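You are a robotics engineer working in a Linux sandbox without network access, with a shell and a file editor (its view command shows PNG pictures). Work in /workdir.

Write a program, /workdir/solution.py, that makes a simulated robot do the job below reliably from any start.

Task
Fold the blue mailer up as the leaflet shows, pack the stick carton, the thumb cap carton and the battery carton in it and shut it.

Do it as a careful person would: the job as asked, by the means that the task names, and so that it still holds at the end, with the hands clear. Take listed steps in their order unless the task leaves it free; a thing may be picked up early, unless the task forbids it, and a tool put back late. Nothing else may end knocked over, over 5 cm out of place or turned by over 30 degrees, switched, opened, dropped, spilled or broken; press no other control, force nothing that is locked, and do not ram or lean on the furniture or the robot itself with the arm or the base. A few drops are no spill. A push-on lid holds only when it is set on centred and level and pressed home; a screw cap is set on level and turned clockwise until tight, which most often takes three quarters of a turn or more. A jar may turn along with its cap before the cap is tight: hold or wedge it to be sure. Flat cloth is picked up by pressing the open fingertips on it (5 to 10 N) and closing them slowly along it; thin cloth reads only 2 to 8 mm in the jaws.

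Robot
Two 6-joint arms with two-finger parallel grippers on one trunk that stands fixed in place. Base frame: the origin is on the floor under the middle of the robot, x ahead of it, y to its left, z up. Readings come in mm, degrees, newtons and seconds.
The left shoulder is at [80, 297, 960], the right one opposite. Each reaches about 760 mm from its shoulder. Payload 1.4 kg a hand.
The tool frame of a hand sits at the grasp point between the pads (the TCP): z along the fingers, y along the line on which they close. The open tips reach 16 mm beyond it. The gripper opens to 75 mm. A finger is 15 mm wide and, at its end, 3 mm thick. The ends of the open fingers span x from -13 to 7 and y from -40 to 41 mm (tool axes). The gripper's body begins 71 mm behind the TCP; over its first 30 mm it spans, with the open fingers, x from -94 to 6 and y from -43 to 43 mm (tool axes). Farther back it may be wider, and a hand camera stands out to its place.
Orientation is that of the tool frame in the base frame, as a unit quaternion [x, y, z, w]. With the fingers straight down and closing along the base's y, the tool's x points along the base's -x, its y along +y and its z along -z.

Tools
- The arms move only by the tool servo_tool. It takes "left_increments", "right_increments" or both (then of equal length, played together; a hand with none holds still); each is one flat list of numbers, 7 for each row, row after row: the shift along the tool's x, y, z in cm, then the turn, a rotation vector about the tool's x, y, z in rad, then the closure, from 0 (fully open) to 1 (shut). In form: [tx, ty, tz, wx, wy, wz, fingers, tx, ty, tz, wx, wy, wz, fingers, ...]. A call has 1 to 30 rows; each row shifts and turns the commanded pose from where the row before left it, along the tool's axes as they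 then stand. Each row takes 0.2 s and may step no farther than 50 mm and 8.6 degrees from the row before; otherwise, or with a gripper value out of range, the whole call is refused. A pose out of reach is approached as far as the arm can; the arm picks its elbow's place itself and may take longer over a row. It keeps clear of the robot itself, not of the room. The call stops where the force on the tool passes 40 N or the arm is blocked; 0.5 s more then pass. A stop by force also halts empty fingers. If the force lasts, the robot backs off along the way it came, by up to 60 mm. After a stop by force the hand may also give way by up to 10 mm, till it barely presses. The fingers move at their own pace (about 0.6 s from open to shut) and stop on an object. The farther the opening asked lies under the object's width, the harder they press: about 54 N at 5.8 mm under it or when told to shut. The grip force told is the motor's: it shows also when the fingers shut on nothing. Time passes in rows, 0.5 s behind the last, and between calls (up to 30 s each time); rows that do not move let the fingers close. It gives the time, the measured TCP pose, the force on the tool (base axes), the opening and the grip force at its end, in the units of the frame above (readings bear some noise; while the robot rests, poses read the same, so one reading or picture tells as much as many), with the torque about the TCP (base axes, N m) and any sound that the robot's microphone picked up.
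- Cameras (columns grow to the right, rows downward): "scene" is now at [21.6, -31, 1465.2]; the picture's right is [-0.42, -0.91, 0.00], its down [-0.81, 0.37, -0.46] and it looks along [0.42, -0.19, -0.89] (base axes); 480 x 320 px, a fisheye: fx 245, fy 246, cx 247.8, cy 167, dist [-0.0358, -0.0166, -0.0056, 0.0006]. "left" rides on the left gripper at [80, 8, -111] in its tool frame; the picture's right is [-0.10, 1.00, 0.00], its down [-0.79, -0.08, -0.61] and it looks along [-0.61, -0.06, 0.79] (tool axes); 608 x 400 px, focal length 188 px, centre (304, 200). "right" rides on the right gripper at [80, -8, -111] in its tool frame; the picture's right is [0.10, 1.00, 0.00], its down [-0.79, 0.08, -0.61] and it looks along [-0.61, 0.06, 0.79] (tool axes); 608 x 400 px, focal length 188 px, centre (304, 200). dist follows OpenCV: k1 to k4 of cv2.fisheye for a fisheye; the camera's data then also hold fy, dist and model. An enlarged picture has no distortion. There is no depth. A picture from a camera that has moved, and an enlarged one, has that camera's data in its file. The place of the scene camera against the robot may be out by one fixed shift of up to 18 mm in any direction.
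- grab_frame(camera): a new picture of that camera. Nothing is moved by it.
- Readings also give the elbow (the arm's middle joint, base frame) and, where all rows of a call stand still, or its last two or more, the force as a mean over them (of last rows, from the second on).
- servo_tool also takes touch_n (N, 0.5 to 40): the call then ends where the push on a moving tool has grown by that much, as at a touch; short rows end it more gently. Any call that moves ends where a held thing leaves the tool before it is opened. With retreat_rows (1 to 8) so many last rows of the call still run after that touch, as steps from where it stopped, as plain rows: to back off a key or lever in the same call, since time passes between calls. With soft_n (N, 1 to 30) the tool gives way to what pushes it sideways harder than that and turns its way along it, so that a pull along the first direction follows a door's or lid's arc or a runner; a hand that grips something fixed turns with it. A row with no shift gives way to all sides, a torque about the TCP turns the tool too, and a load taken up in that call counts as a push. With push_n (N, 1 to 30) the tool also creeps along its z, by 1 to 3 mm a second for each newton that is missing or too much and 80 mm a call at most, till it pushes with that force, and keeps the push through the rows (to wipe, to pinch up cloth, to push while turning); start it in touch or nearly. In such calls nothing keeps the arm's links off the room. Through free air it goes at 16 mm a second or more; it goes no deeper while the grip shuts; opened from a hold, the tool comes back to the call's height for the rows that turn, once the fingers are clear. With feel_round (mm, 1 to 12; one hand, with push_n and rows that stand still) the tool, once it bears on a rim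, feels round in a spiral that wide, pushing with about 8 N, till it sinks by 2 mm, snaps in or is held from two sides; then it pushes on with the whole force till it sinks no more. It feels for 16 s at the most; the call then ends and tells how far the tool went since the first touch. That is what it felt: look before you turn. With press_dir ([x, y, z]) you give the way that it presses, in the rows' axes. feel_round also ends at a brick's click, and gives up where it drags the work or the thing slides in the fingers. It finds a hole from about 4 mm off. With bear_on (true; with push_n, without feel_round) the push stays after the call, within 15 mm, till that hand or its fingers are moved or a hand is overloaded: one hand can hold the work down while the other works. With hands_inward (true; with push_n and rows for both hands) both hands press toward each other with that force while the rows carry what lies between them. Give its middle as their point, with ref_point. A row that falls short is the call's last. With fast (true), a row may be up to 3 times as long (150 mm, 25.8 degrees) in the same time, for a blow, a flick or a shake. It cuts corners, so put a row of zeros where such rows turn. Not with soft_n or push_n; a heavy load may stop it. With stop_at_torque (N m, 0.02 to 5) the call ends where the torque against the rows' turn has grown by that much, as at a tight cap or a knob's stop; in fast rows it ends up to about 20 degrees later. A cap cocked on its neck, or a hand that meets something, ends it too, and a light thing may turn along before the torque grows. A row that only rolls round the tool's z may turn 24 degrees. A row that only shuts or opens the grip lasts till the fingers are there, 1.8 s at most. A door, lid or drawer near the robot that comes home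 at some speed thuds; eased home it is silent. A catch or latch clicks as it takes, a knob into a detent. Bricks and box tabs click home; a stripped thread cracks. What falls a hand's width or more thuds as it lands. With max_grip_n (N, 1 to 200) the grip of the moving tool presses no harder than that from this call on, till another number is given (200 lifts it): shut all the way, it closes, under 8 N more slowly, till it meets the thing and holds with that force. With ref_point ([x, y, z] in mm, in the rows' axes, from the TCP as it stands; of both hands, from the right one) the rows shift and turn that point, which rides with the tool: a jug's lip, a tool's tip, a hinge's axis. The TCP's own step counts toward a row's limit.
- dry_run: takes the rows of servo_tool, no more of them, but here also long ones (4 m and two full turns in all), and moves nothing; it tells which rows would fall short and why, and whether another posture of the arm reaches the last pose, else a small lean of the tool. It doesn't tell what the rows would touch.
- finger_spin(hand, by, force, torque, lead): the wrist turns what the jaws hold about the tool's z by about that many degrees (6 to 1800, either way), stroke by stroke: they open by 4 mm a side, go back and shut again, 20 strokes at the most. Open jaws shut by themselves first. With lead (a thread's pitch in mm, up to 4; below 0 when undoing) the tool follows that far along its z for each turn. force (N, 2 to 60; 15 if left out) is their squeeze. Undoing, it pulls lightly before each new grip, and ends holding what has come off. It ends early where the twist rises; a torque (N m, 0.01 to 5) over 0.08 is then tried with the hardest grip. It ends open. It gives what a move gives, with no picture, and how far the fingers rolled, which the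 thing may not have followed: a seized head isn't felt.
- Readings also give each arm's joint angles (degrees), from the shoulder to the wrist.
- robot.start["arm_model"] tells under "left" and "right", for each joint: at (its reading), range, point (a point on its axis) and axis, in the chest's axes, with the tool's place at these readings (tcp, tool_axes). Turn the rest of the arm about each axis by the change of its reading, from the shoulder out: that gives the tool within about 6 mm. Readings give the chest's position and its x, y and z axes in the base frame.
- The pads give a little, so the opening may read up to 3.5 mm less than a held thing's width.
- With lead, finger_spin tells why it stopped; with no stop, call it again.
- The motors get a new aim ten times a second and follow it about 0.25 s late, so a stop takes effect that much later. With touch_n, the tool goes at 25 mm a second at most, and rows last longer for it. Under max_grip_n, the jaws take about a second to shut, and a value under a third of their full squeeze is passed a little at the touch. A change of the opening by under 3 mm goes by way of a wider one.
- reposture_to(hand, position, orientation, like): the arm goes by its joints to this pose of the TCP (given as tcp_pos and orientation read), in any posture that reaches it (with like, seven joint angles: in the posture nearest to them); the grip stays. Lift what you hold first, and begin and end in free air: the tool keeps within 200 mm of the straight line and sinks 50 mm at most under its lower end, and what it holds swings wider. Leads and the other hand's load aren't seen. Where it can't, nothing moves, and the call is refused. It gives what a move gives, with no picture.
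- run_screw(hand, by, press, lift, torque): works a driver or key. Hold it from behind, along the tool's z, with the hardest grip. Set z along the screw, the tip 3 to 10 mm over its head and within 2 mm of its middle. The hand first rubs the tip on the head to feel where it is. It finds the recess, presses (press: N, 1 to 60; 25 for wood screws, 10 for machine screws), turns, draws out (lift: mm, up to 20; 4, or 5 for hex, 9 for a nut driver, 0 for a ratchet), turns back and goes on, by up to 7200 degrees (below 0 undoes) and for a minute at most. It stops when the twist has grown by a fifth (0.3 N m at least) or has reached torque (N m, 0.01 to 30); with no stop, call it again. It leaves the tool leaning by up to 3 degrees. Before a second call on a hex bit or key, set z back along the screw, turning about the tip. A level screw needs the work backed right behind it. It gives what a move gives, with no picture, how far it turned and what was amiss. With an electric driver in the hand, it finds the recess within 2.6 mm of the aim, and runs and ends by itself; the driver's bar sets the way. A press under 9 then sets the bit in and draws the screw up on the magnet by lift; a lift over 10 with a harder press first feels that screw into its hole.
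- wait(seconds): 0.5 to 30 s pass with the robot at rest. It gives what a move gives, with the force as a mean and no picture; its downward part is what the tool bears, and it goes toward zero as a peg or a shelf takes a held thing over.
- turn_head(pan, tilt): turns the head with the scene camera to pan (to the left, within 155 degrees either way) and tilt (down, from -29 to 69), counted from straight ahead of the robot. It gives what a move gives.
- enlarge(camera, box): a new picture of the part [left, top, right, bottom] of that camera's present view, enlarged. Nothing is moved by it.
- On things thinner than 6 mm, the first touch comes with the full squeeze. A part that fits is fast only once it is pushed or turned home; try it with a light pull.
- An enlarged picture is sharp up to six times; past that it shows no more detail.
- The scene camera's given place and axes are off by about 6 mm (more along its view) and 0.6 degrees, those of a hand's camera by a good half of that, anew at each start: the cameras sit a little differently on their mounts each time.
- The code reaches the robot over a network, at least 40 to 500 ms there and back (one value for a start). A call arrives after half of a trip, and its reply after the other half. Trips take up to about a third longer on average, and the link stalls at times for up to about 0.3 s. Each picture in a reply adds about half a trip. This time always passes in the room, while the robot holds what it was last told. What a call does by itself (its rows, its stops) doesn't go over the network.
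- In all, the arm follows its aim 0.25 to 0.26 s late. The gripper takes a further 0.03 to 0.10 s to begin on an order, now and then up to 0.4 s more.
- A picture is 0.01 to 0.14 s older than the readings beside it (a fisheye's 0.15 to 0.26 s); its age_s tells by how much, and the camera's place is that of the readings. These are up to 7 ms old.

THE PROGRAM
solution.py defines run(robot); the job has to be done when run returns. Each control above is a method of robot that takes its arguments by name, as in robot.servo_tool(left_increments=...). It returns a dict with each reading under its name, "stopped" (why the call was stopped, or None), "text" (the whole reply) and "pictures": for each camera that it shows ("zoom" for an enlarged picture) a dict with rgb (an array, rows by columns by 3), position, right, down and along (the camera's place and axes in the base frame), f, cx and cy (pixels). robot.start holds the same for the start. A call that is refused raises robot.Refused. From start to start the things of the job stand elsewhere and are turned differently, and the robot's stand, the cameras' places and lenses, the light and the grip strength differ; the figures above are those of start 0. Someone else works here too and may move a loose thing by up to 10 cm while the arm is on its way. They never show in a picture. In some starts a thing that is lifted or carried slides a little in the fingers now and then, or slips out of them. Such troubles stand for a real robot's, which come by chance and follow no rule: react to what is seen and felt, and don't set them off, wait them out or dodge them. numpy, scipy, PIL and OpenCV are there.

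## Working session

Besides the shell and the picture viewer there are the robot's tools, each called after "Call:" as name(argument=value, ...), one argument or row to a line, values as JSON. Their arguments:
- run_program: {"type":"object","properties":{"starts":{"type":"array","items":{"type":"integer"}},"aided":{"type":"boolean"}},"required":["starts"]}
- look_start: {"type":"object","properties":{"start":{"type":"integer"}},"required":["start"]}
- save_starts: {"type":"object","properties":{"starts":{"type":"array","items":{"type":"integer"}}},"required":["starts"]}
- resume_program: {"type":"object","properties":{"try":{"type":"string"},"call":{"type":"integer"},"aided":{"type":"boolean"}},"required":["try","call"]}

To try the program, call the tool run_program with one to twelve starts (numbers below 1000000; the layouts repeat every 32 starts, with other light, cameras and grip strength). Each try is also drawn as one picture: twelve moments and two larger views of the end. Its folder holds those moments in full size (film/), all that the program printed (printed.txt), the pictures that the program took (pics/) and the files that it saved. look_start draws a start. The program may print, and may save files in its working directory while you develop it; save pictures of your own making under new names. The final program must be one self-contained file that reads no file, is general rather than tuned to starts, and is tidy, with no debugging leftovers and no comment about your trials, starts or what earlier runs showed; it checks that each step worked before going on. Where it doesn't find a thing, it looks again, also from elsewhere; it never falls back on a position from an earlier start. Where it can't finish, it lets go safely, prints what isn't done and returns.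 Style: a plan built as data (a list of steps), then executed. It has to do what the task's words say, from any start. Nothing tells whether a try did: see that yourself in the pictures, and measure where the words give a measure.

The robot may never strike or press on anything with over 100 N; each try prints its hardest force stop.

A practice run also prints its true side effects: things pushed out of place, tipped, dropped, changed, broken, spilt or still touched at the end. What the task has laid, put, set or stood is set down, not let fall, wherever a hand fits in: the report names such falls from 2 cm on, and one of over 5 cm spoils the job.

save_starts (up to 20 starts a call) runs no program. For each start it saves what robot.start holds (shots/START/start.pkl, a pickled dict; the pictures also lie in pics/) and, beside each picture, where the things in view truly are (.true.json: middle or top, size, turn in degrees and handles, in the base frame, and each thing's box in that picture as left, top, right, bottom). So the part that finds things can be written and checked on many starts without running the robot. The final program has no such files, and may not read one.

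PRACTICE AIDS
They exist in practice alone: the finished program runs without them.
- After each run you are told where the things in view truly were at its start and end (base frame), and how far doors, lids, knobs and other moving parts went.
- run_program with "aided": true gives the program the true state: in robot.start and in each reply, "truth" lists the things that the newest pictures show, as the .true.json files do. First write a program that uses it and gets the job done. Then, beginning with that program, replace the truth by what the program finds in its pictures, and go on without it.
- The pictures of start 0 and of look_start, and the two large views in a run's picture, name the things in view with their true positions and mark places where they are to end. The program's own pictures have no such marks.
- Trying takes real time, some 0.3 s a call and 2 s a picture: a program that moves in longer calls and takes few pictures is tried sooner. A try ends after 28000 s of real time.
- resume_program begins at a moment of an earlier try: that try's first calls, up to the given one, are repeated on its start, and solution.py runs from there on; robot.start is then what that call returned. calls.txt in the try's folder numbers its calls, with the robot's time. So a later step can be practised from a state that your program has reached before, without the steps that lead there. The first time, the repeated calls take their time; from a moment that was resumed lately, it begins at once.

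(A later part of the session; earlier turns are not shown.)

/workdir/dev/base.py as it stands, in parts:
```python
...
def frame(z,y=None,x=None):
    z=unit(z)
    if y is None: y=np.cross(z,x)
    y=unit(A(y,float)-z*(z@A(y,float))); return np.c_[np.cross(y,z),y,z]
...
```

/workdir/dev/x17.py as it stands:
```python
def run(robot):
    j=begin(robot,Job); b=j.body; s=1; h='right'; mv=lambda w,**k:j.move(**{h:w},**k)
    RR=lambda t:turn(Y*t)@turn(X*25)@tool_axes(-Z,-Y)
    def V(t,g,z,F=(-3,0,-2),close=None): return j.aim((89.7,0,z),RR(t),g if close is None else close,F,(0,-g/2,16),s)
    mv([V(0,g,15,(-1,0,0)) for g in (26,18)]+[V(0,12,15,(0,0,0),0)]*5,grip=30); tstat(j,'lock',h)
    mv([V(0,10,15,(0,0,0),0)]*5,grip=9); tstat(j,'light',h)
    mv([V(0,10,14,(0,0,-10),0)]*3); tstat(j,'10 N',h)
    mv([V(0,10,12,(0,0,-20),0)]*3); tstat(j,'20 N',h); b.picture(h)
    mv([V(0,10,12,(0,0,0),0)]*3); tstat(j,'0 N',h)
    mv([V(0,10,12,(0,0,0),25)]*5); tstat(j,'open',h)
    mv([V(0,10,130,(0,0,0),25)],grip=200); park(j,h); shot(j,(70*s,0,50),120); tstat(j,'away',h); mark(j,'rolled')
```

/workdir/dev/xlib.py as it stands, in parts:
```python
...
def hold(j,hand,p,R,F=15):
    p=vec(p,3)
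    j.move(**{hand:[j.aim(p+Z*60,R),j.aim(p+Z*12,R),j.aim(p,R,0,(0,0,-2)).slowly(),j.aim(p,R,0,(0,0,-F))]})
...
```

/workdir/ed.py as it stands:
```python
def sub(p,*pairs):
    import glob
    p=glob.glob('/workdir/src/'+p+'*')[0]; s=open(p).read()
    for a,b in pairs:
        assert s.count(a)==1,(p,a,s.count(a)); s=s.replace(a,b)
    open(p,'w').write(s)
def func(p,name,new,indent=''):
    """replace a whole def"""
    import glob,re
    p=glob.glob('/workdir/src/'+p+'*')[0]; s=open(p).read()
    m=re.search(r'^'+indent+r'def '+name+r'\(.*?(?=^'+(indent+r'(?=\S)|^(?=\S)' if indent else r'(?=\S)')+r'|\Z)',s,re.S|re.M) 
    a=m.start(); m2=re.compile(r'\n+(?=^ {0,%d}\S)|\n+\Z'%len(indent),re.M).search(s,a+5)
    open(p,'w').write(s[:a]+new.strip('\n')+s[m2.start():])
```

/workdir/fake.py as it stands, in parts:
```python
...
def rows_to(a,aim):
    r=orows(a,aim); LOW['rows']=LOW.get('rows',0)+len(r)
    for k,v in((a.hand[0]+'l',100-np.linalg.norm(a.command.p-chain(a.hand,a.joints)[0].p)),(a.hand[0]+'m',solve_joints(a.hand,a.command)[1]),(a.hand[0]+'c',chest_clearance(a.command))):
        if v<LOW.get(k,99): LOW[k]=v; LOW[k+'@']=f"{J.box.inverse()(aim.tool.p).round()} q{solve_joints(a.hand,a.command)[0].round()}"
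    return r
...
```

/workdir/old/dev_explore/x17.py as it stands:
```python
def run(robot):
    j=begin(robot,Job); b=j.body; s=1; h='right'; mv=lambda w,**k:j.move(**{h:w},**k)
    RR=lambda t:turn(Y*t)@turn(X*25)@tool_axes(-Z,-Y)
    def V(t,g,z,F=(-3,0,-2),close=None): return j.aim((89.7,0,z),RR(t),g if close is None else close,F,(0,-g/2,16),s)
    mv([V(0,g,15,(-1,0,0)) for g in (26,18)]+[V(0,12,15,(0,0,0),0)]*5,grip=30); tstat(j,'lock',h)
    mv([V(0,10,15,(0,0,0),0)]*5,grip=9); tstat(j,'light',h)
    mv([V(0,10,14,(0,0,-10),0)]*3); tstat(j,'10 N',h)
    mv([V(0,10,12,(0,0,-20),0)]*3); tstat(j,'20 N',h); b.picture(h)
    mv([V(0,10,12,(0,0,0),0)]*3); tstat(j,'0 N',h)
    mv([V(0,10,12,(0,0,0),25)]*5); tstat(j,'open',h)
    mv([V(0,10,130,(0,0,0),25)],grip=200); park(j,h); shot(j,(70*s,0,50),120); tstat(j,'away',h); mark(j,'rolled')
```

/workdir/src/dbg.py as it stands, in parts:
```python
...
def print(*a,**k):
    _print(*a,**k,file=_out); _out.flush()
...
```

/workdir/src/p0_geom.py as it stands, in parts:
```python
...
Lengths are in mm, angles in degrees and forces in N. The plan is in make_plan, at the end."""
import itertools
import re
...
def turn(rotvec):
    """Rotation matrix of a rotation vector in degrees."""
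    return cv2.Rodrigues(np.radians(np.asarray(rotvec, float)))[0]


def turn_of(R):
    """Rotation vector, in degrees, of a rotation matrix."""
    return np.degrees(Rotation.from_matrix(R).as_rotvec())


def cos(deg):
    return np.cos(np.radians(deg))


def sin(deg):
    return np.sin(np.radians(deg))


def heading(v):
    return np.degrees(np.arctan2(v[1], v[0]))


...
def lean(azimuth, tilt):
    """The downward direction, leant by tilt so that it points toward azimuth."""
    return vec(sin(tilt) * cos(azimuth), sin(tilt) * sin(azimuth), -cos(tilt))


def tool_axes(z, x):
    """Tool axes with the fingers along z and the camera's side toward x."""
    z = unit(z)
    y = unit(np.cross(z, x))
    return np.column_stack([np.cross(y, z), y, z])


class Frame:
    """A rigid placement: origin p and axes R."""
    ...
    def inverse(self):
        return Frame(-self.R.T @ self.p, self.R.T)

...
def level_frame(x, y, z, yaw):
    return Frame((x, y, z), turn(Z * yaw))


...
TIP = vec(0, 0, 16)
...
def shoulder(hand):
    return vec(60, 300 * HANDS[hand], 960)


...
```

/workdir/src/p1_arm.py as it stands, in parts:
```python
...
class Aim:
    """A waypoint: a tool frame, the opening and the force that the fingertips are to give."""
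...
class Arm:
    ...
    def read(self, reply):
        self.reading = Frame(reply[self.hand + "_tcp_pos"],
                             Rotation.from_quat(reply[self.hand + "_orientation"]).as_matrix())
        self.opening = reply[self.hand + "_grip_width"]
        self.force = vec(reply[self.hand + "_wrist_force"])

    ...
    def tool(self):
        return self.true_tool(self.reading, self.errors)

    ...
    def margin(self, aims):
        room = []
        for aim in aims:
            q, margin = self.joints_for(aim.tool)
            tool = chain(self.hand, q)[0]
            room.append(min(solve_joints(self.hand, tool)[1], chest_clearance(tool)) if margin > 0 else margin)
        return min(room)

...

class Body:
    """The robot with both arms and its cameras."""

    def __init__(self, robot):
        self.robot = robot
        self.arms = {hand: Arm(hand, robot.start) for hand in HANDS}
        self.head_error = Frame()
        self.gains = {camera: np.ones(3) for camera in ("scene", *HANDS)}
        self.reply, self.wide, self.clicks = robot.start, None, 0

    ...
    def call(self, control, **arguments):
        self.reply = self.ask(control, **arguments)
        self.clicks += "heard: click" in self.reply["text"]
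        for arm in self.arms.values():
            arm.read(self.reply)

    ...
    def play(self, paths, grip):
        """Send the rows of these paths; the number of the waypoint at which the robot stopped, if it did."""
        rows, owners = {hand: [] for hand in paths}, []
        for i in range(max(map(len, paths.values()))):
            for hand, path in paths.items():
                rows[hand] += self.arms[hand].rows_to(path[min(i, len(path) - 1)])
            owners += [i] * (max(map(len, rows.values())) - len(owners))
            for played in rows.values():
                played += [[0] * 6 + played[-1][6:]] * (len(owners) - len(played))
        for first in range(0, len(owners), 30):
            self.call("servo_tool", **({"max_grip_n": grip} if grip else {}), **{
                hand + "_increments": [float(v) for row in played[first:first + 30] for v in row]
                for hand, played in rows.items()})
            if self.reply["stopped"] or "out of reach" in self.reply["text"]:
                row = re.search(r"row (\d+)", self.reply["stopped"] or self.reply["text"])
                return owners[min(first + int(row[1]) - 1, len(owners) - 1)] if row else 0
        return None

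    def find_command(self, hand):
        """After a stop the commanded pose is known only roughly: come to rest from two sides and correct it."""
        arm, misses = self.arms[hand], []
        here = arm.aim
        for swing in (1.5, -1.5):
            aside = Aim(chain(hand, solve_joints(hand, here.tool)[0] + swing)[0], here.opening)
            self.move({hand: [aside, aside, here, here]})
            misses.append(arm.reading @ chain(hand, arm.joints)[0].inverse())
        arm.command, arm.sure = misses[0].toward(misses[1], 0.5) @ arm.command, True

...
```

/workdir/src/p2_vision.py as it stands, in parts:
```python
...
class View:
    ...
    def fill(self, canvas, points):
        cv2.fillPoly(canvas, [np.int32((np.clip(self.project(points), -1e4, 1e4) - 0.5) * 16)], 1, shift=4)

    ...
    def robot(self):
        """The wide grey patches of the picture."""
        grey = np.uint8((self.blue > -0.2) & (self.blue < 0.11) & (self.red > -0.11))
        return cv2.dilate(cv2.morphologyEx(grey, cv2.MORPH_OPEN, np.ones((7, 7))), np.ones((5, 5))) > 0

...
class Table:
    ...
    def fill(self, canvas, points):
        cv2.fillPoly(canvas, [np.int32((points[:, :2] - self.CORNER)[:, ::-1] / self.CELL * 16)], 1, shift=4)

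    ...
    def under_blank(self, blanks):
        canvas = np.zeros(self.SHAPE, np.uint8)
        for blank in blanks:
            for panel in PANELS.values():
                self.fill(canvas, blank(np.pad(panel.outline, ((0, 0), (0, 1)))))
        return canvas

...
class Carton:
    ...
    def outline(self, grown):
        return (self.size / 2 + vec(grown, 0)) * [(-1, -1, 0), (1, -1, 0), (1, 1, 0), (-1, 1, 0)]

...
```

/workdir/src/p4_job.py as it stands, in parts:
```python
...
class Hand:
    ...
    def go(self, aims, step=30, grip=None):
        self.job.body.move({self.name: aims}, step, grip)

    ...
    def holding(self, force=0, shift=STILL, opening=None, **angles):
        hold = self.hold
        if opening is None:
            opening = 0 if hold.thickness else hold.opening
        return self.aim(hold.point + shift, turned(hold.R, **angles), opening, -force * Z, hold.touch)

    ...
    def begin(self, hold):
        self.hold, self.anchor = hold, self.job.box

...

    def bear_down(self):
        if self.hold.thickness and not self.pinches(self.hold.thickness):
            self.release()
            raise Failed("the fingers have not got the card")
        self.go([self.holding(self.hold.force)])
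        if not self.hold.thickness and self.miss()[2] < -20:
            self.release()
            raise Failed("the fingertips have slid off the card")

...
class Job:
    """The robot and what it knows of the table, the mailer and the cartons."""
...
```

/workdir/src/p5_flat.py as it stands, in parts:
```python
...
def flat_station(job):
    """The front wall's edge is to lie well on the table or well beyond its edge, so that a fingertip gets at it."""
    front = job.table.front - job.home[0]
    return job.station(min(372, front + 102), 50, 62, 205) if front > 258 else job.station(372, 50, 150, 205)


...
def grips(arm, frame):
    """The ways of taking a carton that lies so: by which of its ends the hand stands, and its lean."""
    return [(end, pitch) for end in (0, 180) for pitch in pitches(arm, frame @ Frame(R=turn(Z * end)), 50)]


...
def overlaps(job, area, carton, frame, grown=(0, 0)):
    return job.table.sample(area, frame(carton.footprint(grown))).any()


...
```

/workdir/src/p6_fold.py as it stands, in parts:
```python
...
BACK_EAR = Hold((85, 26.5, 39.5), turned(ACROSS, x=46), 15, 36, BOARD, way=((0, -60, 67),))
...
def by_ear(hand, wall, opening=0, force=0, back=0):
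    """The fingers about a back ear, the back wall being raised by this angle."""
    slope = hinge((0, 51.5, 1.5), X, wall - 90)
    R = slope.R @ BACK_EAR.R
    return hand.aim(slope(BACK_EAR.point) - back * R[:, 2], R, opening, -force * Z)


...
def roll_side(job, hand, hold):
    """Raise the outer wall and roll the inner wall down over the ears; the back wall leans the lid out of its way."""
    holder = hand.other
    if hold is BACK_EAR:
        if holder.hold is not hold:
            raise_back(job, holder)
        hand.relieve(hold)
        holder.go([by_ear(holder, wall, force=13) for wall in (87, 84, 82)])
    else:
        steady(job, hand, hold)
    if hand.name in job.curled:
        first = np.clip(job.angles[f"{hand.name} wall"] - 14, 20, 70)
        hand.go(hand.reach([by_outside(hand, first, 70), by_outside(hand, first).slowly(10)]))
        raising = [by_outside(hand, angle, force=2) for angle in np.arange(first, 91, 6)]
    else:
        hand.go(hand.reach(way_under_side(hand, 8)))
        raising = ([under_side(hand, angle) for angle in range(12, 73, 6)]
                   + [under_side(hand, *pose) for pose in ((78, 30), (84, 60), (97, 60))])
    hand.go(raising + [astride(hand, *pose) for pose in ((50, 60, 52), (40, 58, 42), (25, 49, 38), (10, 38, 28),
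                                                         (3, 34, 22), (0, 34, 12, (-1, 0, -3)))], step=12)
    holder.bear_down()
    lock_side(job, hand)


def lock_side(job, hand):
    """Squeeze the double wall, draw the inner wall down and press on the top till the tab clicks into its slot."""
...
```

```bash
cd /workdir && python3 fake.py 18 2 17 0 23 0:2; sed -n 165,268p runs/109_start163/calls.txt | cut -c1-160; grep -n "class Table" -A62 src/p2_vision.py
```

```text
18 FAILED clear the cartons away there is no room for the cartons
18 c:o(586, -94) |
2 c:o(518, -254) |
17 c:w(514, -108) r d:o(582, 5) c:o(586, -108) |
0 c:o(518, -224) c:w(512, -164) |
23 c:w(514, -260) |
165 428.4 s servo_tool
166 434.5 s servo_tool
167 439.2 s wait
168 442.0 s servo_tool
169 442.2 s enlarge
170 444.6 s servo_tool
171 451.4 s servo_tool
172 457.7 s servo_tool
173 462.4 s wait
174 465.4 s servo_tool
175 465.5 s enlarge
176 472.8 s servo_tool
177 474.2 s servo_tool
178 478.1 s servo_tool
179 478.4 s enlarge
180 485.9 s servo_tool
181 492.2 s servo_tool
182 497.0 s wait
183 499.7 s servo_tool
184 499.9 s enlarge
185 502.1 s servo_tool
186 509.0 s servo_tool
187 514.7 s servo_tool
188 519.4 s wait
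189 522.1 s servo_tool
190 522.4 s enlarge
191 524.6 s servo_tool
192 529.4 s servo_tool
193 533.3 s servo_tool
194 535.7 s servo_tool
195 535.9 s enlarge
196 540.9 s servo_tool
197 544.2 s servo_tool
198 544.4 s enlarge
199 552.7 s servo_tool
200 554.0 s servo_tool
201 558.0 s servo_tool
202 558.2 s enlarge
203 566.0 s servo_tool
204 567.9 s servo_tool
205 569.0 s servo_tool
206 572.9 s servo_tool
207 573.1 s enlarge
208 575.4 s servo_tool
209 576.7 s servo_tool
210 583.5 s servo_tool
211 584.4 s servo_tool
212 592.1 s servo_tool
213 594.7 s servo_tool
214 595.6 s servo_tool
215 599.0 s servo_tool
216 602.9 s servo_tool
217 604.4 s servo_tool
218 606.0 s servo_tool
219 606.2 s enlarge
220 609.9 s servo_tool
221 612.5 s servo_tool
222 615.4 s servo_tool
223 619.5 s servo_tool
224 621.0 s servo_tool
225 622.6 s servo_tool
226 623.7 s servo_tool
227 625.2 s servo_tool
228 626.8 s servo_tool
229 627.0 s enlarge
230 636.4 s servo_tool
231 637.9 s servo_tool
232 639.2 s servo_tool
233 645.6 s servo_tool
234 647.5 s servo_tool
235 649.0 s servo_tool
236 653.0 s servo_tool
237 653.2 s enlarge
238 655.2 s servo_tool
239 656.5 s servo_tool
240 663.3 s servo_tool
241 664.2 s servo_tool
242 671.1 s servo_tool
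243 673.6 s servo_tool
244 674.5 s servo_tool
245 675.4 s servo_tool
246 677.0 s servo_tool
247 681.3 s servo_tool
248 682.9 s servo_tool
249 684.4 s servo_tool
250 687.3 s servo_tool
251 691.4 s servo_tool
252 693.0 s servo_tool
253 694.5 s servo_tool
254 694.7 s enlarge
255 704.4 s servo_tool
256 705.9 s servo_tool
257 707.5 s servo_tool
258 710.6 s servo_tool
259 710.8 s enlarge
260 712.9 s servo_tool
261 718.8 s servo_tool
262 720.8 s servo_tool
263 723.3 s servo_tool
264 726.2 s servo_tool
265 730.5 s servo_tool
266 734.5 s servo_tool
267 737.4 s servo_tool
268 743.3 s servo_tool
294:class Table:
295-    """The table top as a map seen from above, in square cells."""
296-
297-    CELL, CORNER, SHAPE = 4, vec(100, -500), (225, 300)
298-
299-    def __init__(self, height):
300-        self.height = height
301-        cells = np.moveaxis(np.indices(self.SHAPE), 0, -1)
302-        self.points = np.dstack([self.CORNER + self.CELL * cells, np.full(self.SHAPE, height)])
303-        self.top, self.front, self.right = None, None, None
304-
305-    def seen(self, view, mask, above=0):
306-        return view.sample(mask.astype(np.float32), self.points + above * Z)
307-
308-    def fill(self, canvas, points):
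309-        cv2.fillPoly(canvas, [np.int32((points[:, :2] - self.CORNER)[:, ::-1] / self.CELL * 16)], 1, shift=4)
310-
311-    def sample(self, canvas, points):
312-        cells = np.clip(np.round((points[..., :2] - self.CORNER) / self.CELL), 0, np.array(self.SHAPE) - 1).astype(int)
313-        return canvas[cells[..., 0], cells[..., 1]]
314-
315-    def behind(self, view):
316-        """The pixels that surely have the table top behind them."""
317-        rays = view.rays()
318-        points = view.frame.p + rays * (self.height - view.frame.p[2]) / np.minimum(rays[..., 2:], -1e-3)
319-        return self.sample(cv2.erode(self.top, np.ones((5, 5))), points) > 0
320-
321-    def under_blank(self, blanks):
322-        canvas = np.zeros(self.SHAPE, np.uint8)
323-        for blank in blanks:
324-            for panel in PANELS.values():
325-                self.fill(canvas, blank(np.pad(panel.outline, ((0, 0), (0, 1)))))
326-        return canvas
327-
328-    def find_blank(self, view):
329-        """Roughly where the flat blank lies, or None."""
330-        weights, pad = self.seen(view, view.card()), 80
331-        middle = self.points[pad, pad]
332-        padded, found = np.pad(weights, pad), []
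333-        for yaw in range(-180, 180, 4):
334-            shape = self.under_blank([level_frame(*middle, yaw)])[:2 * pad + 1, :2 * pad + 1].astype(np.float32)
335-            _, best, _, (column, row) = cv2.minMaxLoc(cv2.matchTemplate(padded, shape, cv2.TM_CCORR))
336-            found.append((best / shape.sum(), yaw, row, column))
337-        share, yaw, row, column = max(found)
338-        return level_frame(*self.points[row, column], yaw) if share > 0.5 else None
339-
340-    def measure(self, view):
341-        """Find the free table top and its front and right edges."""
342-        wood = cv2.morphologyEx(np.uint8(self.seen(view, view.wood()) > 0.5), cv2.MORPH_OPEN, np.ones((3, 3)))
343-        _, labels, stats, _ = cv2.connectedComponentsWithStats(wood)
344-        rows, columns = np.nonzero(wood * (stats[labels, cv2.CC_STAT_AREA] > 600))
345-        if len(rows) < 2000:
346-            raise Failed("the table is not in sight")
347-        self.front = self.points[np.argmax(np.bincount(rows) > 20), 0, 0]
348-        self.right = self.points[0, np.argmax(np.bincount(columns) > 20), 1]
349-        self.top = np.zeros(self.SHAPE, np.uint8)
350-        for column in set(columns):
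351-            self.top[rows.min():rows[columns == column].max() + 1, column] = 1
352-
353-    def find_carton(self, view, carton):
354-        """Roughly where a carton lies: a spot of its colour with table or mailer round it; or None."""
355-        def mean(image, width):
356-            return cv2.blur(image, (width // self.CELL,) * 2)
```

```bash
cd /workdir && for s in 162 164 165 166; do echo $s; awk '{print $1,$2,$4}' runs/109_start$s/calls.txt | awk 'NR>1{printf "%s:%.1f%s ", $1,$2-p,($3=="servo_tool"?"":substr($3,1,1))} {p=$2}' | tr ' ' '\n' | awk -F: '$1>=196 && $1<=228' | tr '\n' ' '; echo; done; echo 163;  awk '{print $1,$2,$4}' runs/109_start163/calls.txt | awk 'NR>1{printf "%s:%.1f%s ", $1,$2-p,($3=="servo_tool"?"":substr($3,1,1))} {p=$2}' | tr ' ' '\n' | awk -F: '$1>=196' | tr '\n' ' '; cat runs/109_start163/printed.txt
cat > solution.py <<'E'
def run(robot):
    s = robot.start
    print("STOPPED", s.get("stopped"))
    print(s["text"])
    for cam in ("scene", "left", "right"):
        robot.grab_frame(camera=cam)
    r = robot.enlarge(camera="scene", box=[150, 80, 330, 230])
    for t in r.get("truth") or []:
        if "now" in t: print(t["name"], round(t["now"]))
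E
```

```text
162
196:0.4e 197:4.4 198:4.2 199:2.8 200:0.4e 201:5.0 202:3.5 203:0.4e 204:2.2 205:4.3 206:7.3 207:3.3 208:1.7 209:2.3 210:1.9 211:3.8 212:3.3 213:7.0 214:1.7 215:0.4e 216:2.2 217:2.6 218:0.4e 219:3.1 220:0.5e 221:2.6 222:5.8 223:3.0w 224:1.9 225:4.6 226:0.4e 227:4.5 228:0.5e 
164
196:0.3e 197:3.3 198:0.3e 199:1.9 200:3.6 201:1.6 202:4.4 203:15.7w 204:5.2 205:1.4 206:2.7 207:2.8 208:0.2e 209:2.8 210:0.9 211:6.8 212:6.2 213:4.8w 214:2.8 215:0.3e 216:2.1 217:6.8 218:5.7 219:4.7w 220:2.8 221:0.3e 222:7.3 223:1.4 224:4.0 225:0.2e 226:7.8 227:6.5 228:4.9w 
165
196:4.7 197:3.8 198:2.3 199:0.2e 200:4.8 201:3.3 202:0.1e 203:8.2 204:1.3 205:3.9 206:0.2e 207:3.2 208:0.2e 209:2.0 210:6.7 211:1.9 212:1.1 213:3.9 214:0.1e 215:2.2 216:1.3 217:6.7 218:0.9 219:6.8 220:2.5 221:1.0 222:2.2 223:1.3 224:4.4 225:3.1 226:6.7 227:1.4 228:0.2e 
166
196:3.7 197:0.5e 198:8.3 199:2.0 200:1.5 201:4.2 202:0.5e 203:7.8 204:2.1 205:1.3 206:4.2 207:0.4e 208:2.3 209:1.5 210:6.9 211:1.1 212:6.9 213:3.2 214:1.3 215:2.4 216:1.5 217:4.9 218:3.3 219:7.0 220:1.6 221:0.5e 222:8.5 223:1.1 224:1.5 225:3.1 226:0.4e 227:4.7 228:4.2 
163
196:5.0 197:3.3 198:0.2e 199:8.3 200:1.3 201:4.0 202:0.2e 203:7.8 204:1.9 205:1.1 206:3.9 207:0.2e 208:2.3 209:1.3 210:6.8 211:0.9 212:7.7 213:2.6 214:0.9 215:3.4 216:3.9 217:1.5 218:1.6 219:0.2e 220:3.7 221:2.6 222:2.9 223:4.1 224:1.5 225:1.6 226:1.1 227:1.5 228:1.6 229:0.2e 230:9.4 231:1.5 232:1.3 233:6.4 234:1.9 235:1.5 236:4.0 237:0.2e 238:2.0 239:1.3 240:6.8 241:0.9 242:6.9 243:2.5 244:0.9 245:0.9 246:1.6 247:4.3 248:1.6 249:1.5 250:2.9 251:4.1 252:1.6 253:1.5 254:0.2e 255:9.7 256:1.5 257:1.6 258:3.1 259:0.2e 260:2.1 261:5.9 262:2.0 263:2.5 264:2.9 265:4.3 266:4.0 267:2.9 268:5.9 Could not roll the left wall over: the fingers have not got the card.
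Not done: roll the left wall over, loosen the right side flap, roll the right wall over, open the box wide, stand the box for packing, pack the first carton, pack the second carton, pack the third carton, fold the tuck flap, fold the right wing, fold the left wing, tip the lid forward, shut the lid, take the hands away
```

Call:
resume_program(
  try="109_start163",
  call=213,
  aided=true,
)

```text
start 163: the program ran to its end; ended at 596 s after 4 calls; force stops 0; side effects: spares box right back ear is still touched; spares box left inner is still touched; spares box left roll is still touched; picture: runs/110_start163/film.png
truly, at the start (base frame, mm): blue mailer middle [429.0, 134.0, 741.0], turned -85.0 degrees; stick carton middle [584.0, -113.0, 748.0], turned 144.0 degrees; blue mailer inside top [433.0, 134.0, 743.0], turned -85.0 degrees; thumb cap carton middle [436.0, -159.0, 748.0], turned -103.0 degrees; battery carton middle [299.0, -177.0, 748.0], turned -157.0 degrees; blue mailer front wall middle [343.0, 126.0, 741.0], turned to 0.0 degrees (shut 90.0, open 0.0); blue mailer right inner wall middle [447.0, -66.0, 741.0], turned to -0.0 degrees (shut 90.0, open 0.0); blue mailer left front ear middle [334.0, 233.0, 741.0], turned to -0.0 degrees (shut 90.0, open 0.0); blue mailer right wall top middle [444.0, -28.0, 741.0], turned to -0.0 degrees (shut 90.0, open 0.0); blue mailer right front ear middle [354.0, 19.0, 741.0], turned to -0.0 degrees (shut 90.0, open 0.0); blue mailer left outer wall middle [418.0, 257.0, 741.0], turned to -0.0 degrees (shut 90.0, open 0.0); blue mailer right outer wall middle [440.0, 11.0, 741.0], turned to -0.0 degrees (shut 90.0, open 0.0); blue mailer left wall top middle [414.0,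 296.0, 741.0], turned to -0.0 degrees (shut 90.0, open 0.0); blue mailer left inner wall middle [411.0, 334.0, 741.0], turned to -0.0 degrees (shut 90.0, open 0.0); blue mailer back wall middle [516.0, 142.0, 741.0], turned to -0.0 degrees (shut 90.0, open 0.0); blue mailer left back ear middle [504.0, 249.0, 741.0], turned to 0.0 degrees (shut 90.0, open 0.0)
truly, at the end (base frame, mm): blue mailer middle [408.0, 7.0, 741.0], turned -82.0 degrees; stick carton middle [531.0, -121.0, 748.0], turned 179.0 degrees; blue mailer inside top [412.0, 8.0, 743.0], turned -82.0 degrees; thumb cap carton middle [573.0, -201.0, 748.0], turned -180.0 degrees; battery carton middle [514.0, -203.0, 748.0], turned -178.0 degrees; blue mailer left inner wall middle [398.0, 76.0, 780.0], turned to 71.4 degrees (shut 90.0, open 0.0); blue mailer left outer wall middle [395.0, 95.0, 777.0], turned to 90.4 degrees (shut 90.0, open 0.0); blue mailer right back ear middle [452.0, -69.0, 778.0], turned to 97.1 degrees (shut 90.0, open 0.0); blue mailer left front ear middle [367.0, 87.0, 775.0], turned to 92.0 degrees (shut 90.0, open 0.0); blue mailer left wall top middle [396.0, 91.0, 813.0], turned to 88.4 degrees (shut 90.0, open 0.0); blue mailer right front ear middle [391.0, -78.0, 775.0], turned to 96.5 degrees (shut 90.0, open 0.0); blue mailer right outer wall middle [425.0, -115.0, 742.0], turned to 0.4 degrees (shut 90.0, open 0.0); blue mailer right lid wing middle [487.0, -85.0, 861.0], turned to 0.7 degrees (shut 90.0, open 0.0); blue mailer back wall middle [463.0, 15.0, 777.0], turned to 83.1 degrees (shut 90.0, open 0.0); blue mailer front wall middle [357.0, 0.0, 777.0], turned to 90.1 degrees (shut 90.0, open 0.0); blue mailer right wall top middle [431.0, -154.0,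 742.0], turned to 0.9 degrees (shut 90.0, open 0.0)
truly, parts that move: blue mailer front wall turns from 90 (shut) to 0 (open) degrees: 0 at the start, -48.3 to 151.2 on the way, 90.1 at the end; blue mailer right inner wall turns from 90 (shut) to 0 (open) degrees: -0 at the start, -0 to 0.8 on the way, 0.8 at the end; blue mailer left front ear turns from 90 (shut) to 0 (open) degrees: -0 at the start, -38 to 162.3 on the way, 92 at the end; blue mailer right wall top turns from 90 (shut) to 0 (open) degrees: -0 at the start, -0 to 1.6 on the way, 0.9 at the end; blue mailer right front ear turns from 90 (shut) to 0 (open) degrees: -0 at the start, -38 to 166 on the way, 96.5 at the end; blue mailer left outer wall turns from 90 (shut) to 0 (open) degrees: -0 at the start, -3 to 90.4 on the way, 90.4 at the end; blue mailer right outer wall turns from 90 (shut) to 0 (open) degrees: -0 at the start, -0.2 to 4.1 on the way, 0.4 at the end; blue mailer left wall top turns from 90 (shut) to 0 (open) degrees: -0 at the start, -0 to 89.6 on the way, 88.4 at the end
STOPPED None
time: 594.7
left_tcp_pos: [398.7, 72.7, 775.0]
left_orientation: [-0.015, 0.939, -0.002, 0.344]
left_wrist_force: [-2.0, 3.6, 5.9]
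left_wrist_torque: [-0.17, 0.11, -0.04]
left_grip_width: 34.1
left_gripper_force: 1.8
left_joint angles: [40.6, 29.7, 0.0, 125.1, -7.2, 115.2, 35.0]
left_elbow: [174.8, 202.1, 1189.1]
right_tcp_pos: [434.1, -58.4, 797.1]
right_orientation: [-0.011, 0.937, 0.012, 0.348]
right_wrist_force: [-1.8, -0.3, 11.4]
right_wrist_torque: [-0.02, -0.44, 0.0]
right_grip_width: 2.2
right_gripper_force: 52.4
right_joint angles: [38.4, 31.1, 0.0, 116.2, -2.3, 112.3, 29.9]
right_elbow: [183.1, -202.8, 1185.9]
left joints allow a turn about the tool's z of: [10.0, -80.0]
chest position: [-0.2, -0.1, 959.9]
chest axes: [[1.0, 0.0, 0.0003], [0.0, 1.0, 0.0], [-0.0003, 0.0, 1.0]]
head pan, tilt: [3.1, 62.1]
blue mailer left inner wall 71
blue mailer left outer wall 90
blue mailer right back ear 97
blue mailer left front ear 92
blue mailer left wall top 88
blue mailer right front ear 96
blue mailer right outer wall 0
blue mailer right lid wing 1
blue mailer back wall 83
blue mailer front wall 90
blue mailer right wall top 1
```

Call:
resume_program(
  try="109_start163",
  call=214,
  aided=true,
)

```text
start 163: the program ran to its end; ended at 597 s after 4 calls; force stops 0; side effects: spares box right back ear is still touched; spares box left side is still touched; spares box left inner is still touched; spares box left roll is still touched; picture: runs/111_start163/film.png
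truly, at the start (base frame, mm): blue mailer middle [429.0, 134.0, 741.0], turned -85.0 degrees; stick carton middle [584.0, -113.0, 748.0], turned 144.0 degrees; blue mailer inside top [433.0, 134.0, 743.0], turned -85.0 degrees; thumb cap carton middle [436.0, -159.0, 748.0], turned -103.0 degrees; battery carton middle [299.0, -177.0, 748.0], turned -157.0 degrees; blue mailer front wall middle [343.0, 126.0, 741.0], turned to 0.0 degrees (shut 90.0, open 0.0); blue mailer right inner wall middle [447.0, -66.0, 741.0], turned to -0.0 degrees (shut 90.0, open 0.0); blue mailer left front ear middle [334.0, 233.0, 741.0], turned to -0.0 degrees (shut 90.0, open 0.0); blue mailer right wall top middle [444.0, -28.0, 741.0], turned to -0.0 degrees (shut 90.0, open 0.0); blue mailer right front ear middle [354.0, 19.0, 741.0], turned to -0.0 degrees (shut 90.0, open 0.0); blue mailer left outer wall middle [418.0, 257.0, 741.0], turned to -0.0 degrees (shut 90.0, open 0.0); blue mailer right outer wall middle [440.0, 11.0, 741.0], turned to -0.0 degrees (shut 90.0, open 0.0); blue mailer left wall top middle [414.0, 296.0, 741.0], turned to -0.0 degrees (shut 90.0, open 0.0); blue mailer left inner wall middle [411.0, 334.0, 741.0], turned to -0.0 degrees (shut 90.0, open 0.0); blue mailer back wall middle [516.0, 142.0, 741.0], turned to -0.0 degrees (shut 90.0, open 0.0); blue mailer left back ear middle [504.0, 249.0, 741.0], turned to 0.0 degrees (shut 90.0, open 0.0)
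truly, at the end (base frame, mm): blue mailer middle [408.0, 7.0, 741.0], turned -82.0 degrees; stick carton middle [531.0, -121.0, 748.0], turned 179.0 degrees; blue mailer inside top [412.0, 8.0, 743.0], turned -82.0 degrees; thumb cap carton middle [573.0, -201.0, 748.0], turned -180.0 degrees; battery carton middle [514.0, -203.0, 748.0], turned -178.0 degrees; blue mailer left inner wall middle [398.0, 76.0, 780.0], turned to 67.8 degrees (shut 90.0, open 0.0); blue mailer left outer wall middle [395.0, 95.0, 777.0], turned to 90.3 degrees (shut 90.0, open 0.0); blue mailer right back ear middle [451.0, -69.0, 777.0], turned to 96.9 degrees (shut 90.0, open 0.0); blue mailer left front ear middle [367.0, 87.0, 775.0], turned to 92.0 degrees (shut 90.0, open 0.0); blue mailer left wall top middle [396.0, 91.0, 812.0], turned to 91.9 degrees (shut 90.0, open 0.0); blue mailer right front ear middle [391.0, -78.0, 775.0], turned to 96.5 degrees (shut 90.0, open 0.0); blue mailer right outer wall middle [425.0, -115.0, 742.0], turned to 0.4 degrees (shut 90.0, open 0.0); blue mailer right lid wing middle [484.0, -86.0, 861.0], turned to 0.7 degrees (shut 90.0, open 0.0); blue mailer back wall middle [462.0, 15.0, 777.0], turned to 84.7 degrees (shut 90.0, open 0.0); blue mailer front wall middle [357.0, 0.0, 777.0], turned to 90.1 degrees (shut 90.0, open 0.0); blue mailer right wall top middle [431.0, -154.0, 742.0], turned to 0.9 degrees (shut 90.0, open 0.0)
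truly, parts that move: blue mailer front wall turns from 90 (shut) to 0 (open) degrees: 0 at the start, 0 to 90.1 on the way, 90.1 at the end; blue mailer right inner wall turns from 90 (shut) to 0 (open) degrees: -0 at the start, -0 to -0 on the way, -0 at the end; blue mailer left front ear turns from 90 (shut) to 0 (open) degrees: -0 at the start, -0 to 92 on the way, 92 at the end; blue mailer right wall top turns from 90 (shut) to 0 (open) degrees: -0 at the start, -0 to 0.9 on the way, 0.9 at the end; blue mailer right front ear turns from 90 (shut) to 0 (open) degrees: -0 at the start, -0 to 96.5 on the way, 96.5 at the end; blue mailer left outer wall turns from 90 (shut) to 0 (open) degrees: -0 at the start, -0 to 90.4 on the way, 90.3 at the end; blue mailer right outer wall turns from 90 (shut) to 0 (open) degrees: -0 at the start, -0 to 0.4 on the way, 0.4 at the end; blue mailer left wall top turns from 90 (shut) to 0 (open) degrees: -0 at the start, -0 to 91.9 on the way, 91.9 at the end
STOPPED None
time: 595.6
left_tcp_pos: [398.7, 72.7, 774.9]
left_orientation: [-0.015, 0.939, -0.002, 0.343]
left_wrist_force: [0.3, 2.7, 4.7]
left_wrist_torque: [-0.08, 0.23, -0.04]
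left_grip_width: 34.1
left_gripper_force: 1.6
left_joint angles: [40.6, 29.7, 0.0, 125.1, -7.2, 115.2, 35.0]
left_elbow: [174.8, 202.1, 1189.1]
right_tcp_pos: [431.7, -56.7, 797.1]
right_orientation: [-0.014, 0.932, 0.016, 0.361]
right_wrist_force: [0.3, 1.6, 12.5]
right_wrist_torque: [0.03, -0.19, 0.01]
right_grip_width: 2.2
right_gripper_force: 52.4
right_joint angles: [39.0, 30.6, 0.0, 118.2, -5.3, 113.1, 29.7]
right_elbow: [180.1, -202.8, 1186.9]
right hand out of reach, approached as far as the arm can: row 1 (row 1: the arm would meet the other arm; short by 4.0 mm and 2.0 degrees)
right joints allow a turn about the tool's z of: [90.0, 0.0]
chest position: [-0.2, -0.1, 959.9]
chest axes: [[1.0, 0.0, 0.0003], [0.0, 1.0, 0.0], [-0.0003, 0.0, 1.0]]
head pan, tilt: [3.1, 62.1]
blue mailer left inner wall 68
blue mailer left outer wall 90
blue mailer right back ear 97
blue mailer left front ear 92
blue mailer left wall top 92
blue mailer right front ear 96
blue mailer right outer wall 0
blue mailer right lid wing 1
blue mailer back wall 85
blue mailer front wall 90
blue mailer right wall top 1
```

```bash
cd /workdir && cat src/p[0-9]* > solution.py && cat >> solution.py <<'E'


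def run(robot):
    import copy
    job = Job(robot)
    job.box = level_frame(408, 7, 740, -82)
    R, L = job.right, job.left
    R.begin(BACK_EAR)
    now = by_ear(R, 82)
    local = job.box.inverse() @ now.tool
    R.anchor = R.arm.tool @ local.inverse()
    print("anchor", R.anchor.p.round(), turn_of(R.anchor.R @ job.box.R.T).round(1))
    def ask(hand, goal):
        step = hand.arm.command.inverse() @ goal
        r = robot.dry_run(**{hand.name + "_increments": [float(v) for v in (*step.p / 10, *np.radians(turn_of(step.R)), 1 if hand is R else 0.55)]})
        return " | ".join(l for l in r["text"].splitlines() if not l.startswith(("left_", "right_", "chest", "head", "time")))[:260]
    for wall in (90, 94):
        for lean_ in (0, 1, 2, 3, 5):
            a = by_ear(R, wall)
            tip = a.tool(TIP)
            t = Frame(tip, turn(R.anchor.R[:, 1] * lean_) @ a.tool.R) @ Frame(-TIP)
            print(wall, lean_, ask(R, R.arm.reading @ R.arm.tool.inverse() @ t))
    for dy in (1, 2, 4, 8):
        print("left in", dy, ask(L, Frame(L.arm.reading.p - dy * Y, L.arm.reading.R)))
E
```

```text
(no output)
```

Call:
resume_program(
  try="109_start163",
  call=213,
  aided=true,
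)

```text
start 163: the program ran to its end; ended at 598 s after 14 calls; force stops 0; side effects: spares box right back ear is still touched; spares box left inner is still touched; spares box left roll is still touched; picture: runs/112_start163/film.png
truly, at the start (base frame, mm): blue mailer middle [429.0, 134.0, 741.0], turned -85.0 degrees; stick carton middle [584.0, -113.0, 748.0], turned 144.0 degrees; blue mailer inside top [433.0, 134.0, 743.0], turned -85.0 degrees; thumb cap carton middle [436.0, -159.0, 748.0], turned -103.0 degrees; battery carton middle [299.0, -177.0, 748.0], turned -157.0 degrees; blue mailer front wall middle [343.0, 126.0, 741.0], turned to 0.0 degrees (shut 90.0, open 0.0); blue mailer right inner wall middle [447.0, -66.0, 741.0], turned to -0.0 degrees (shut 90.0, open 0.0); blue mailer left front ear middle [334.0, 233.0, 741.0], turned to -0.0 degrees (shut 90.0, open 0.0); blue mailer right wall top middle [444.0, -28.0, 741.0], turned to -0.0 degrees (shut 90.0, open 0.0); blue mailer right front ear middle [354.0, 19.0, 741.0], turned to -0.0 degrees (shut 90.0, open 0.0); blue mailer left outer wall middle [418.0, 257.0, 741.0], turned to -0.0 degrees (shut 90.0, open 0.0); blue mailer right outer wall middle [440.0, 11.0, 741.0], turned to -0.0 degrees (shut 90.0, open 0.0); blue mailer left wall top middle [414.0, 296.0, 741.0], turned to -0.0 degrees (shut 90.0, open 0.0); blue mailer left inner wall middle [411.0, 334.0, 741.0], turned to -0.0 degrees (shut 90.0, open 0.0); blue mailer back wall middle [516.0, 142.0, 741.0], turned to -0.0 degrees (shut 90.0, open 0.0); blue mailer left back ear middle [504.0, 249.0, 741.0], turned to 0.0 degrees (shut 90.0, open 0.0)
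truly, at the end (base frame, mm): blue mailer middle [408.0, 7.0, 741.0], turned -82.0 degrees; stick carton middle [531.0, -121.0, 748.0], turned 179.0 degrees; blue mailer inside top [412.0, 8.0, 743.0], turned -82.0 degrees; thumb cap carton middle [573.0, -201.0, 748.0], turned -180.0 degrees; battery carton middle [514.0, -203.0, 748.0], turned -178.0 degrees; blue mailer left inner wall middle [398.0, 76.0, 780.0], turned to 71.4 degrees (shut 90.0, open 0.0); blue mailer left outer wall middle [395.0, 95.0, 777.0], turned to 90.4 degrees (shut 90.0, open 0.0); blue mailer right back ear middle [452.0, -69.0, 778.0], turned to 97.1 degrees (shut 90.0, open 0.0); blue mailer left front ear middle [367.0, 87.0, 775.0], turned to 92.0 degrees (shut 90.0, open 0.0); blue mailer left wall top middle [396.0, 91.0, 813.0], turned to 88.4 degrees (shut 90.0, open 0.0); blue mailer right front ear middle [391.0, -78.0, 775.0], turned to 96.5 degrees (shut 90.0, open 0.0); blue mailer right outer wall middle [425.0, -115.0, 742.0], turned to 0.4 degrees (shut 90.0, open 0.0); blue mailer right lid wing middle [487.0, -85.0, 861.0], turned to 0.7 degrees (shut 90.0, open 0.0); blue mailer back wall middle [463.0, 15.0, 777.0], turned to 83.1 degrees (shut 90.0, open 0.0); blue mailer front wall middle [357.0, 0.0, 777.0], turned to 90.1 degrees (shut 90.0, open 0.0); blue mailer right wall top middle [431.0, -154.0, 742.0], turned to 0.9 degrees (shut 90.0, open 0.0)
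truly, parts that move: blue mailer front wall turns from 90 (shut) to 0 (open) degrees: 0 at the start, 0 to 90.1 on the way, 90.1 at the end; blue mailer right inner wall turns from 90 (shut) to 0 (open) degrees: -0 at the start, -0 to -0 on the way, -0 at the end; blue mailer left front ear turns from 90 (shut) to 0 (open) degrees: -0 at the start, -0 to 92 on the way, 92 at the end; blue mailer right wall top turns from 90 (shut) to 0 (open) degrees: -0 at the start, -0 to 0.9 on the way, 0.9 at the end; blue mailer right front ear turns from 90 (shut) to 0 (open) degrees: -0 at the start, -0 to 96.5 on the way, 96.5 at the end; blue mailer left outer wall turns from 90 (shut) to 0 (open) degrees: -0 at the start, -0 to 90.4 on the way, 90.4 at the end; blue mailer right outer wall turns from 90 (shut) to 0 (open) degrees: -0 at the start, -0 to 0.4 on the way, 0.4 at the end; blue mailer left wall top turns from 90 (shut) to 0 (open) degrees: -0 at the start, -0 to 88.4 on the way, 88.4 at the end
anchor [406.  22. 732.] [ 0.  -1.4 -6.3]
90 0 right hand would fall short: row 1 (row 1: the arm would meet the other arm; short by 6.0 mm and 6.0 degrees; another posture of the arm reaches the last pose)
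90 1 right hand would fall short: row 1 (row 1: the arm would meet the other arm; short by 5.0 mm and 5.0 degrees; another posture of the arm reaches the last pose)
90 2 every row is in reach
90 3 every row is in reach
90 5 every row is in reach
94 0 right hand would fall short: row 1 (row 1: the arm would meet the other arm; short by 10.0 mm and 9.0 degrees; another posture of the arm reaches the last pose)
94 1 right hand would fall short: row 1 (row 1: the arm would meet the other arm; short by 10.0 mm and 9.0 degrees; another posture of the arm reaches the last pose)
94 2 every row is in reach
94 3 every row is in reach
94 5 every row is in reach
left in 1 every row is in reach
left in 2 every row is in reach
left in 4 every row is in reach
left in 8 every row is in reach
```

```bash
cd /workdir && cp keep/solution_109.py solution.py && cat x17.py | head -40; ls -d runs/*/st_15.pkl | wc -l; ls -d runs/10[0-8]*/st_15.pkl | wc -l
```

```text
import glob,pickle,zlib,io,sys,numpy as np
G={'__name__':'sol'}; exec(open('keep/solution_109.py').read(),G)
class U(pickle.Unpickler):
    def persistent_load(s,p): return None if p=='spy' else G[p]
    def find_class(s,m,n): return G[n] if n in G and not m.startswith(('numpy','scipy','builtins')) else super().find_class(m,n)
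def load(f): return U(io.BytesIO(zlib.decompress(open(f,'rb').read())))
for d in sorted(glob.glob('runs/10[78]_start*')):
    try: job=load(d+'/st_15.pkl').load()[0]
    except Exception as e: print(d,repr(e)[:80]); continue
    out=[]
    def move(ways,step=30,grip=None):
        for h,aims in ways.items():
            arm=job.body.arms[h]; worst=None
            for a in arm.path(aims,step):
                arm.rows_to(a); q,m=G['solve_joints'](h,arm.command); c=G['chest_clearance'](arm.command)
                if worst is None or m<worst[0]: worst=(m,q,c)
            out.append(f"{h[0]}{worst[0]:.0f}")
            if d.endswith('131'): print(h,worst[1].round(),worst[0].round(),worst[2].round())
    job.body.move=move; job.look=lambda *a:None; G['lock_side']=lambda *a:None
    job.body.arms['right'].opening=2.2
    G['roll_side'](job,job.left,G['BACK_EAR'])
    print(d[5:],job.box.p.round(),' '.join(out))
60
58
```

```bash
cd /workdir && head -22 src/p0_geom.py && python3 - <<'E'
from ed import *
sub('p1',('''            self.call("servo_tool", **({"max_grip_n": grip} if grip else {}), **{
                hand + "_increments": [float(v) for row in played[first:first + 30] for v in row]
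                for hand, played in rows.items()})
''','''            self.call("servo_tool", **({"max_grip_n": grip} if grip else {}),
                      **increments({hand: played[first:first + 30] for hand, played in rows.items()}))
'''),('''    def find_command(self, hand):''','''    def arms_meet(self, hand, aim):
        """Ask the robot whether this arm would meet the other on its way to a waypoint."""
        rows = copy.copy(self.arms[hand]).rows_to(aim)
        return "meet the other arm" in self.ask("dry_run", **increments({hand: rows}))["text"]

    def find_command(self, hand):'''),('''class Body:
''','''def increments(rows):
    return {hand + "_increments": [float(v) for row in played for v in row] for hand, played in rows.items()}


class Body:
'''))
sub('p4',('''    def bear_down(self):
''','''    def tilt_for_room(self):
        """How far the holding hand has to lean outward to keep clear of the other arm."""
        return next((tilt for tilt in (0, 2, 4)
                     if not self.job.body.arms_meet(self.name, self.holding(self.hold.force, y=tilt - 1))), 6)

    def bear_down(self, tilt=0):
'''),('''        self.go([self.holding(self.hold.force)])
        if not self.hold.thickness''','''        self.go([self.holding(self.hold.force, y=tilt)])
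        if not self.hold.thickness'''))
sub('p6',('''    holder.bear_down()
    lock_side(job, hand)''','''    holder.bear_down(holder.tilt_for_room())
    lock_side(job, hand)'''))
sub('p0',('import itertools','import copy\nimport itertools'))
E
cat > x18.py <<'E'
import sys; sys.argv=['fake.py','18','0:1']
exec(open('fake.py').read())
J.work_area=G['work_area'](J); core=cv2.erode(J.work_area,np.ones((5,5)))
img=np.zeros(J.table.SHAPE+(3,),np.uint8); img[J.table.top>0]=(90,130,160); img[J.work_area>0]=(60,60,200); img[core>0]=(30,30,140); img[J.table.under_blank([J.box])>0]=(200,100,0); img[J.table.under_blank([flat_station(J)])>0]//=2
for c in J.cartons:
    m=np.zeros(J.table.SHAPE,np.uint8); J.table.fill(m,c.frame(c.outline((0,0)))); img[m>0]=(255,255,255); print(c.name,c.frame.p.round(),round(heading(c.frame.R[:,0])),overlaps(J,core,c,c.frame),grips(J.right.arm,c.frame),grips(J.left.arm,c.frame))
cv2.imwrite('x18.png',cv2.resize(img[::-1,::-1][10:200,60:250],None,fx=3,fy=3,interpolation=0))
for hand in J.hands:
  for c in J.cartons[1:]:
    out=heading(c.frame.p-shoulder(hand.name)); outward=lean(out,90); edge=(c.size[:2]/2/np.maximum(np.abs(outward@c.frame.R)[:2],.01)).min()
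    for beyond in (15,-8,-16,-24,-32):
        r=[]
        for tilt in (48,54,60,66,72):
            sunk=max(0,beyond)*cos(tilt+13)/sin(tilt+13)
            A=[Aim(Frame(c.frame.p+(edge+beyond)*outward+Z*(c.size[2]-sunk+up),tool_axes(lean(out,tilt),lean(out-90,90)))@Frame(-TIP)) for up in(0,45)]
            r.append(round(hand.arm.margin(A)))
        print(hand.name,c.colour,round(edge),beyond,r)
E
python3 x18.py
```

```text
"""Fold the blue mailer from its flat blank, pack the three cartons in it and shut it.

Lengths are in mm, angles in degrees and forces in N. The plan is in make_plan, at the end."""
import itertools
import re

import cv2
import numpy as np
from scipy.optimize import least_squares, minimize
from scipy.spatial.transform import Rotation

HANDS = {"left": 1, "right": -1}
X, Y, Z = np.eye(3)


class Failed(Exception):
    """A step that could not be done."""


# ---------------------------------------------------------------- geometry

def vec(*values):
18
stick carton [467. -56. 740.] -40 True [(0, -10), (0, -5), (0, 0), (0, 5), (0, 10), (0, 15), (0, 20), (180, -10), (180, -5), (180, 0), (180, 5), (180, 10), (180, 15), (180, 20), (180, 25), (180, 30), (180, 35), (180, 40), (180, 44), (180, 47)] [(180, 20), (180, 25), (180, 30), (180, 35), (180, 40), (180, 44), (180, 47)]
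thumb cap carton [732.  42. 740.] 150 True [] []
battery carton [740. -56. 740.] 154 False [] []
right green 24 15 [-35, -27, -21, -17, -15]
right green 24 -8 [-23, -15, -9, -5, -3]
right green 24 -16 [-19, -11, -5, -1, 0]
right green 24 -24 [-15, -7, -1, 2, 4]
right green 24 -32 [-11, -3, 2, 6, 8]
right white 25 15 [-19, -12, -6, -2, 0]
right white 25 -8 [-8, 0, 5, 9, 11]
right white 25 -16 [-4, 4, 9, 13, 15]
right white 25 -24 [0, 7, 13, 17, 19]
right white 25 -32 [4, 11, 17, 21, 22]
left green 26 15 [-19, -11, -5, -1, 1]
left green 26 -8 [-7, 0, 6, 10, 12]
left green 26 -16 [-3, 4, 10, 14, 15]
left green 26 -24 [1, 8, 14, 18, 19]
left green 26 -32 [5, 12, 18, 21, 23]
left white 28 15 [-43, -36, -30, -26, -23]
left white 28 -8 [-32, -24, -18, -14, -12]
left white 28 -16 [-28, -20, -14, -10, -8]
left white 28 -24 [-24, -16, -10, -6, -4]
left white 28 -32 [-20, -12, -6, -2, 0]
```

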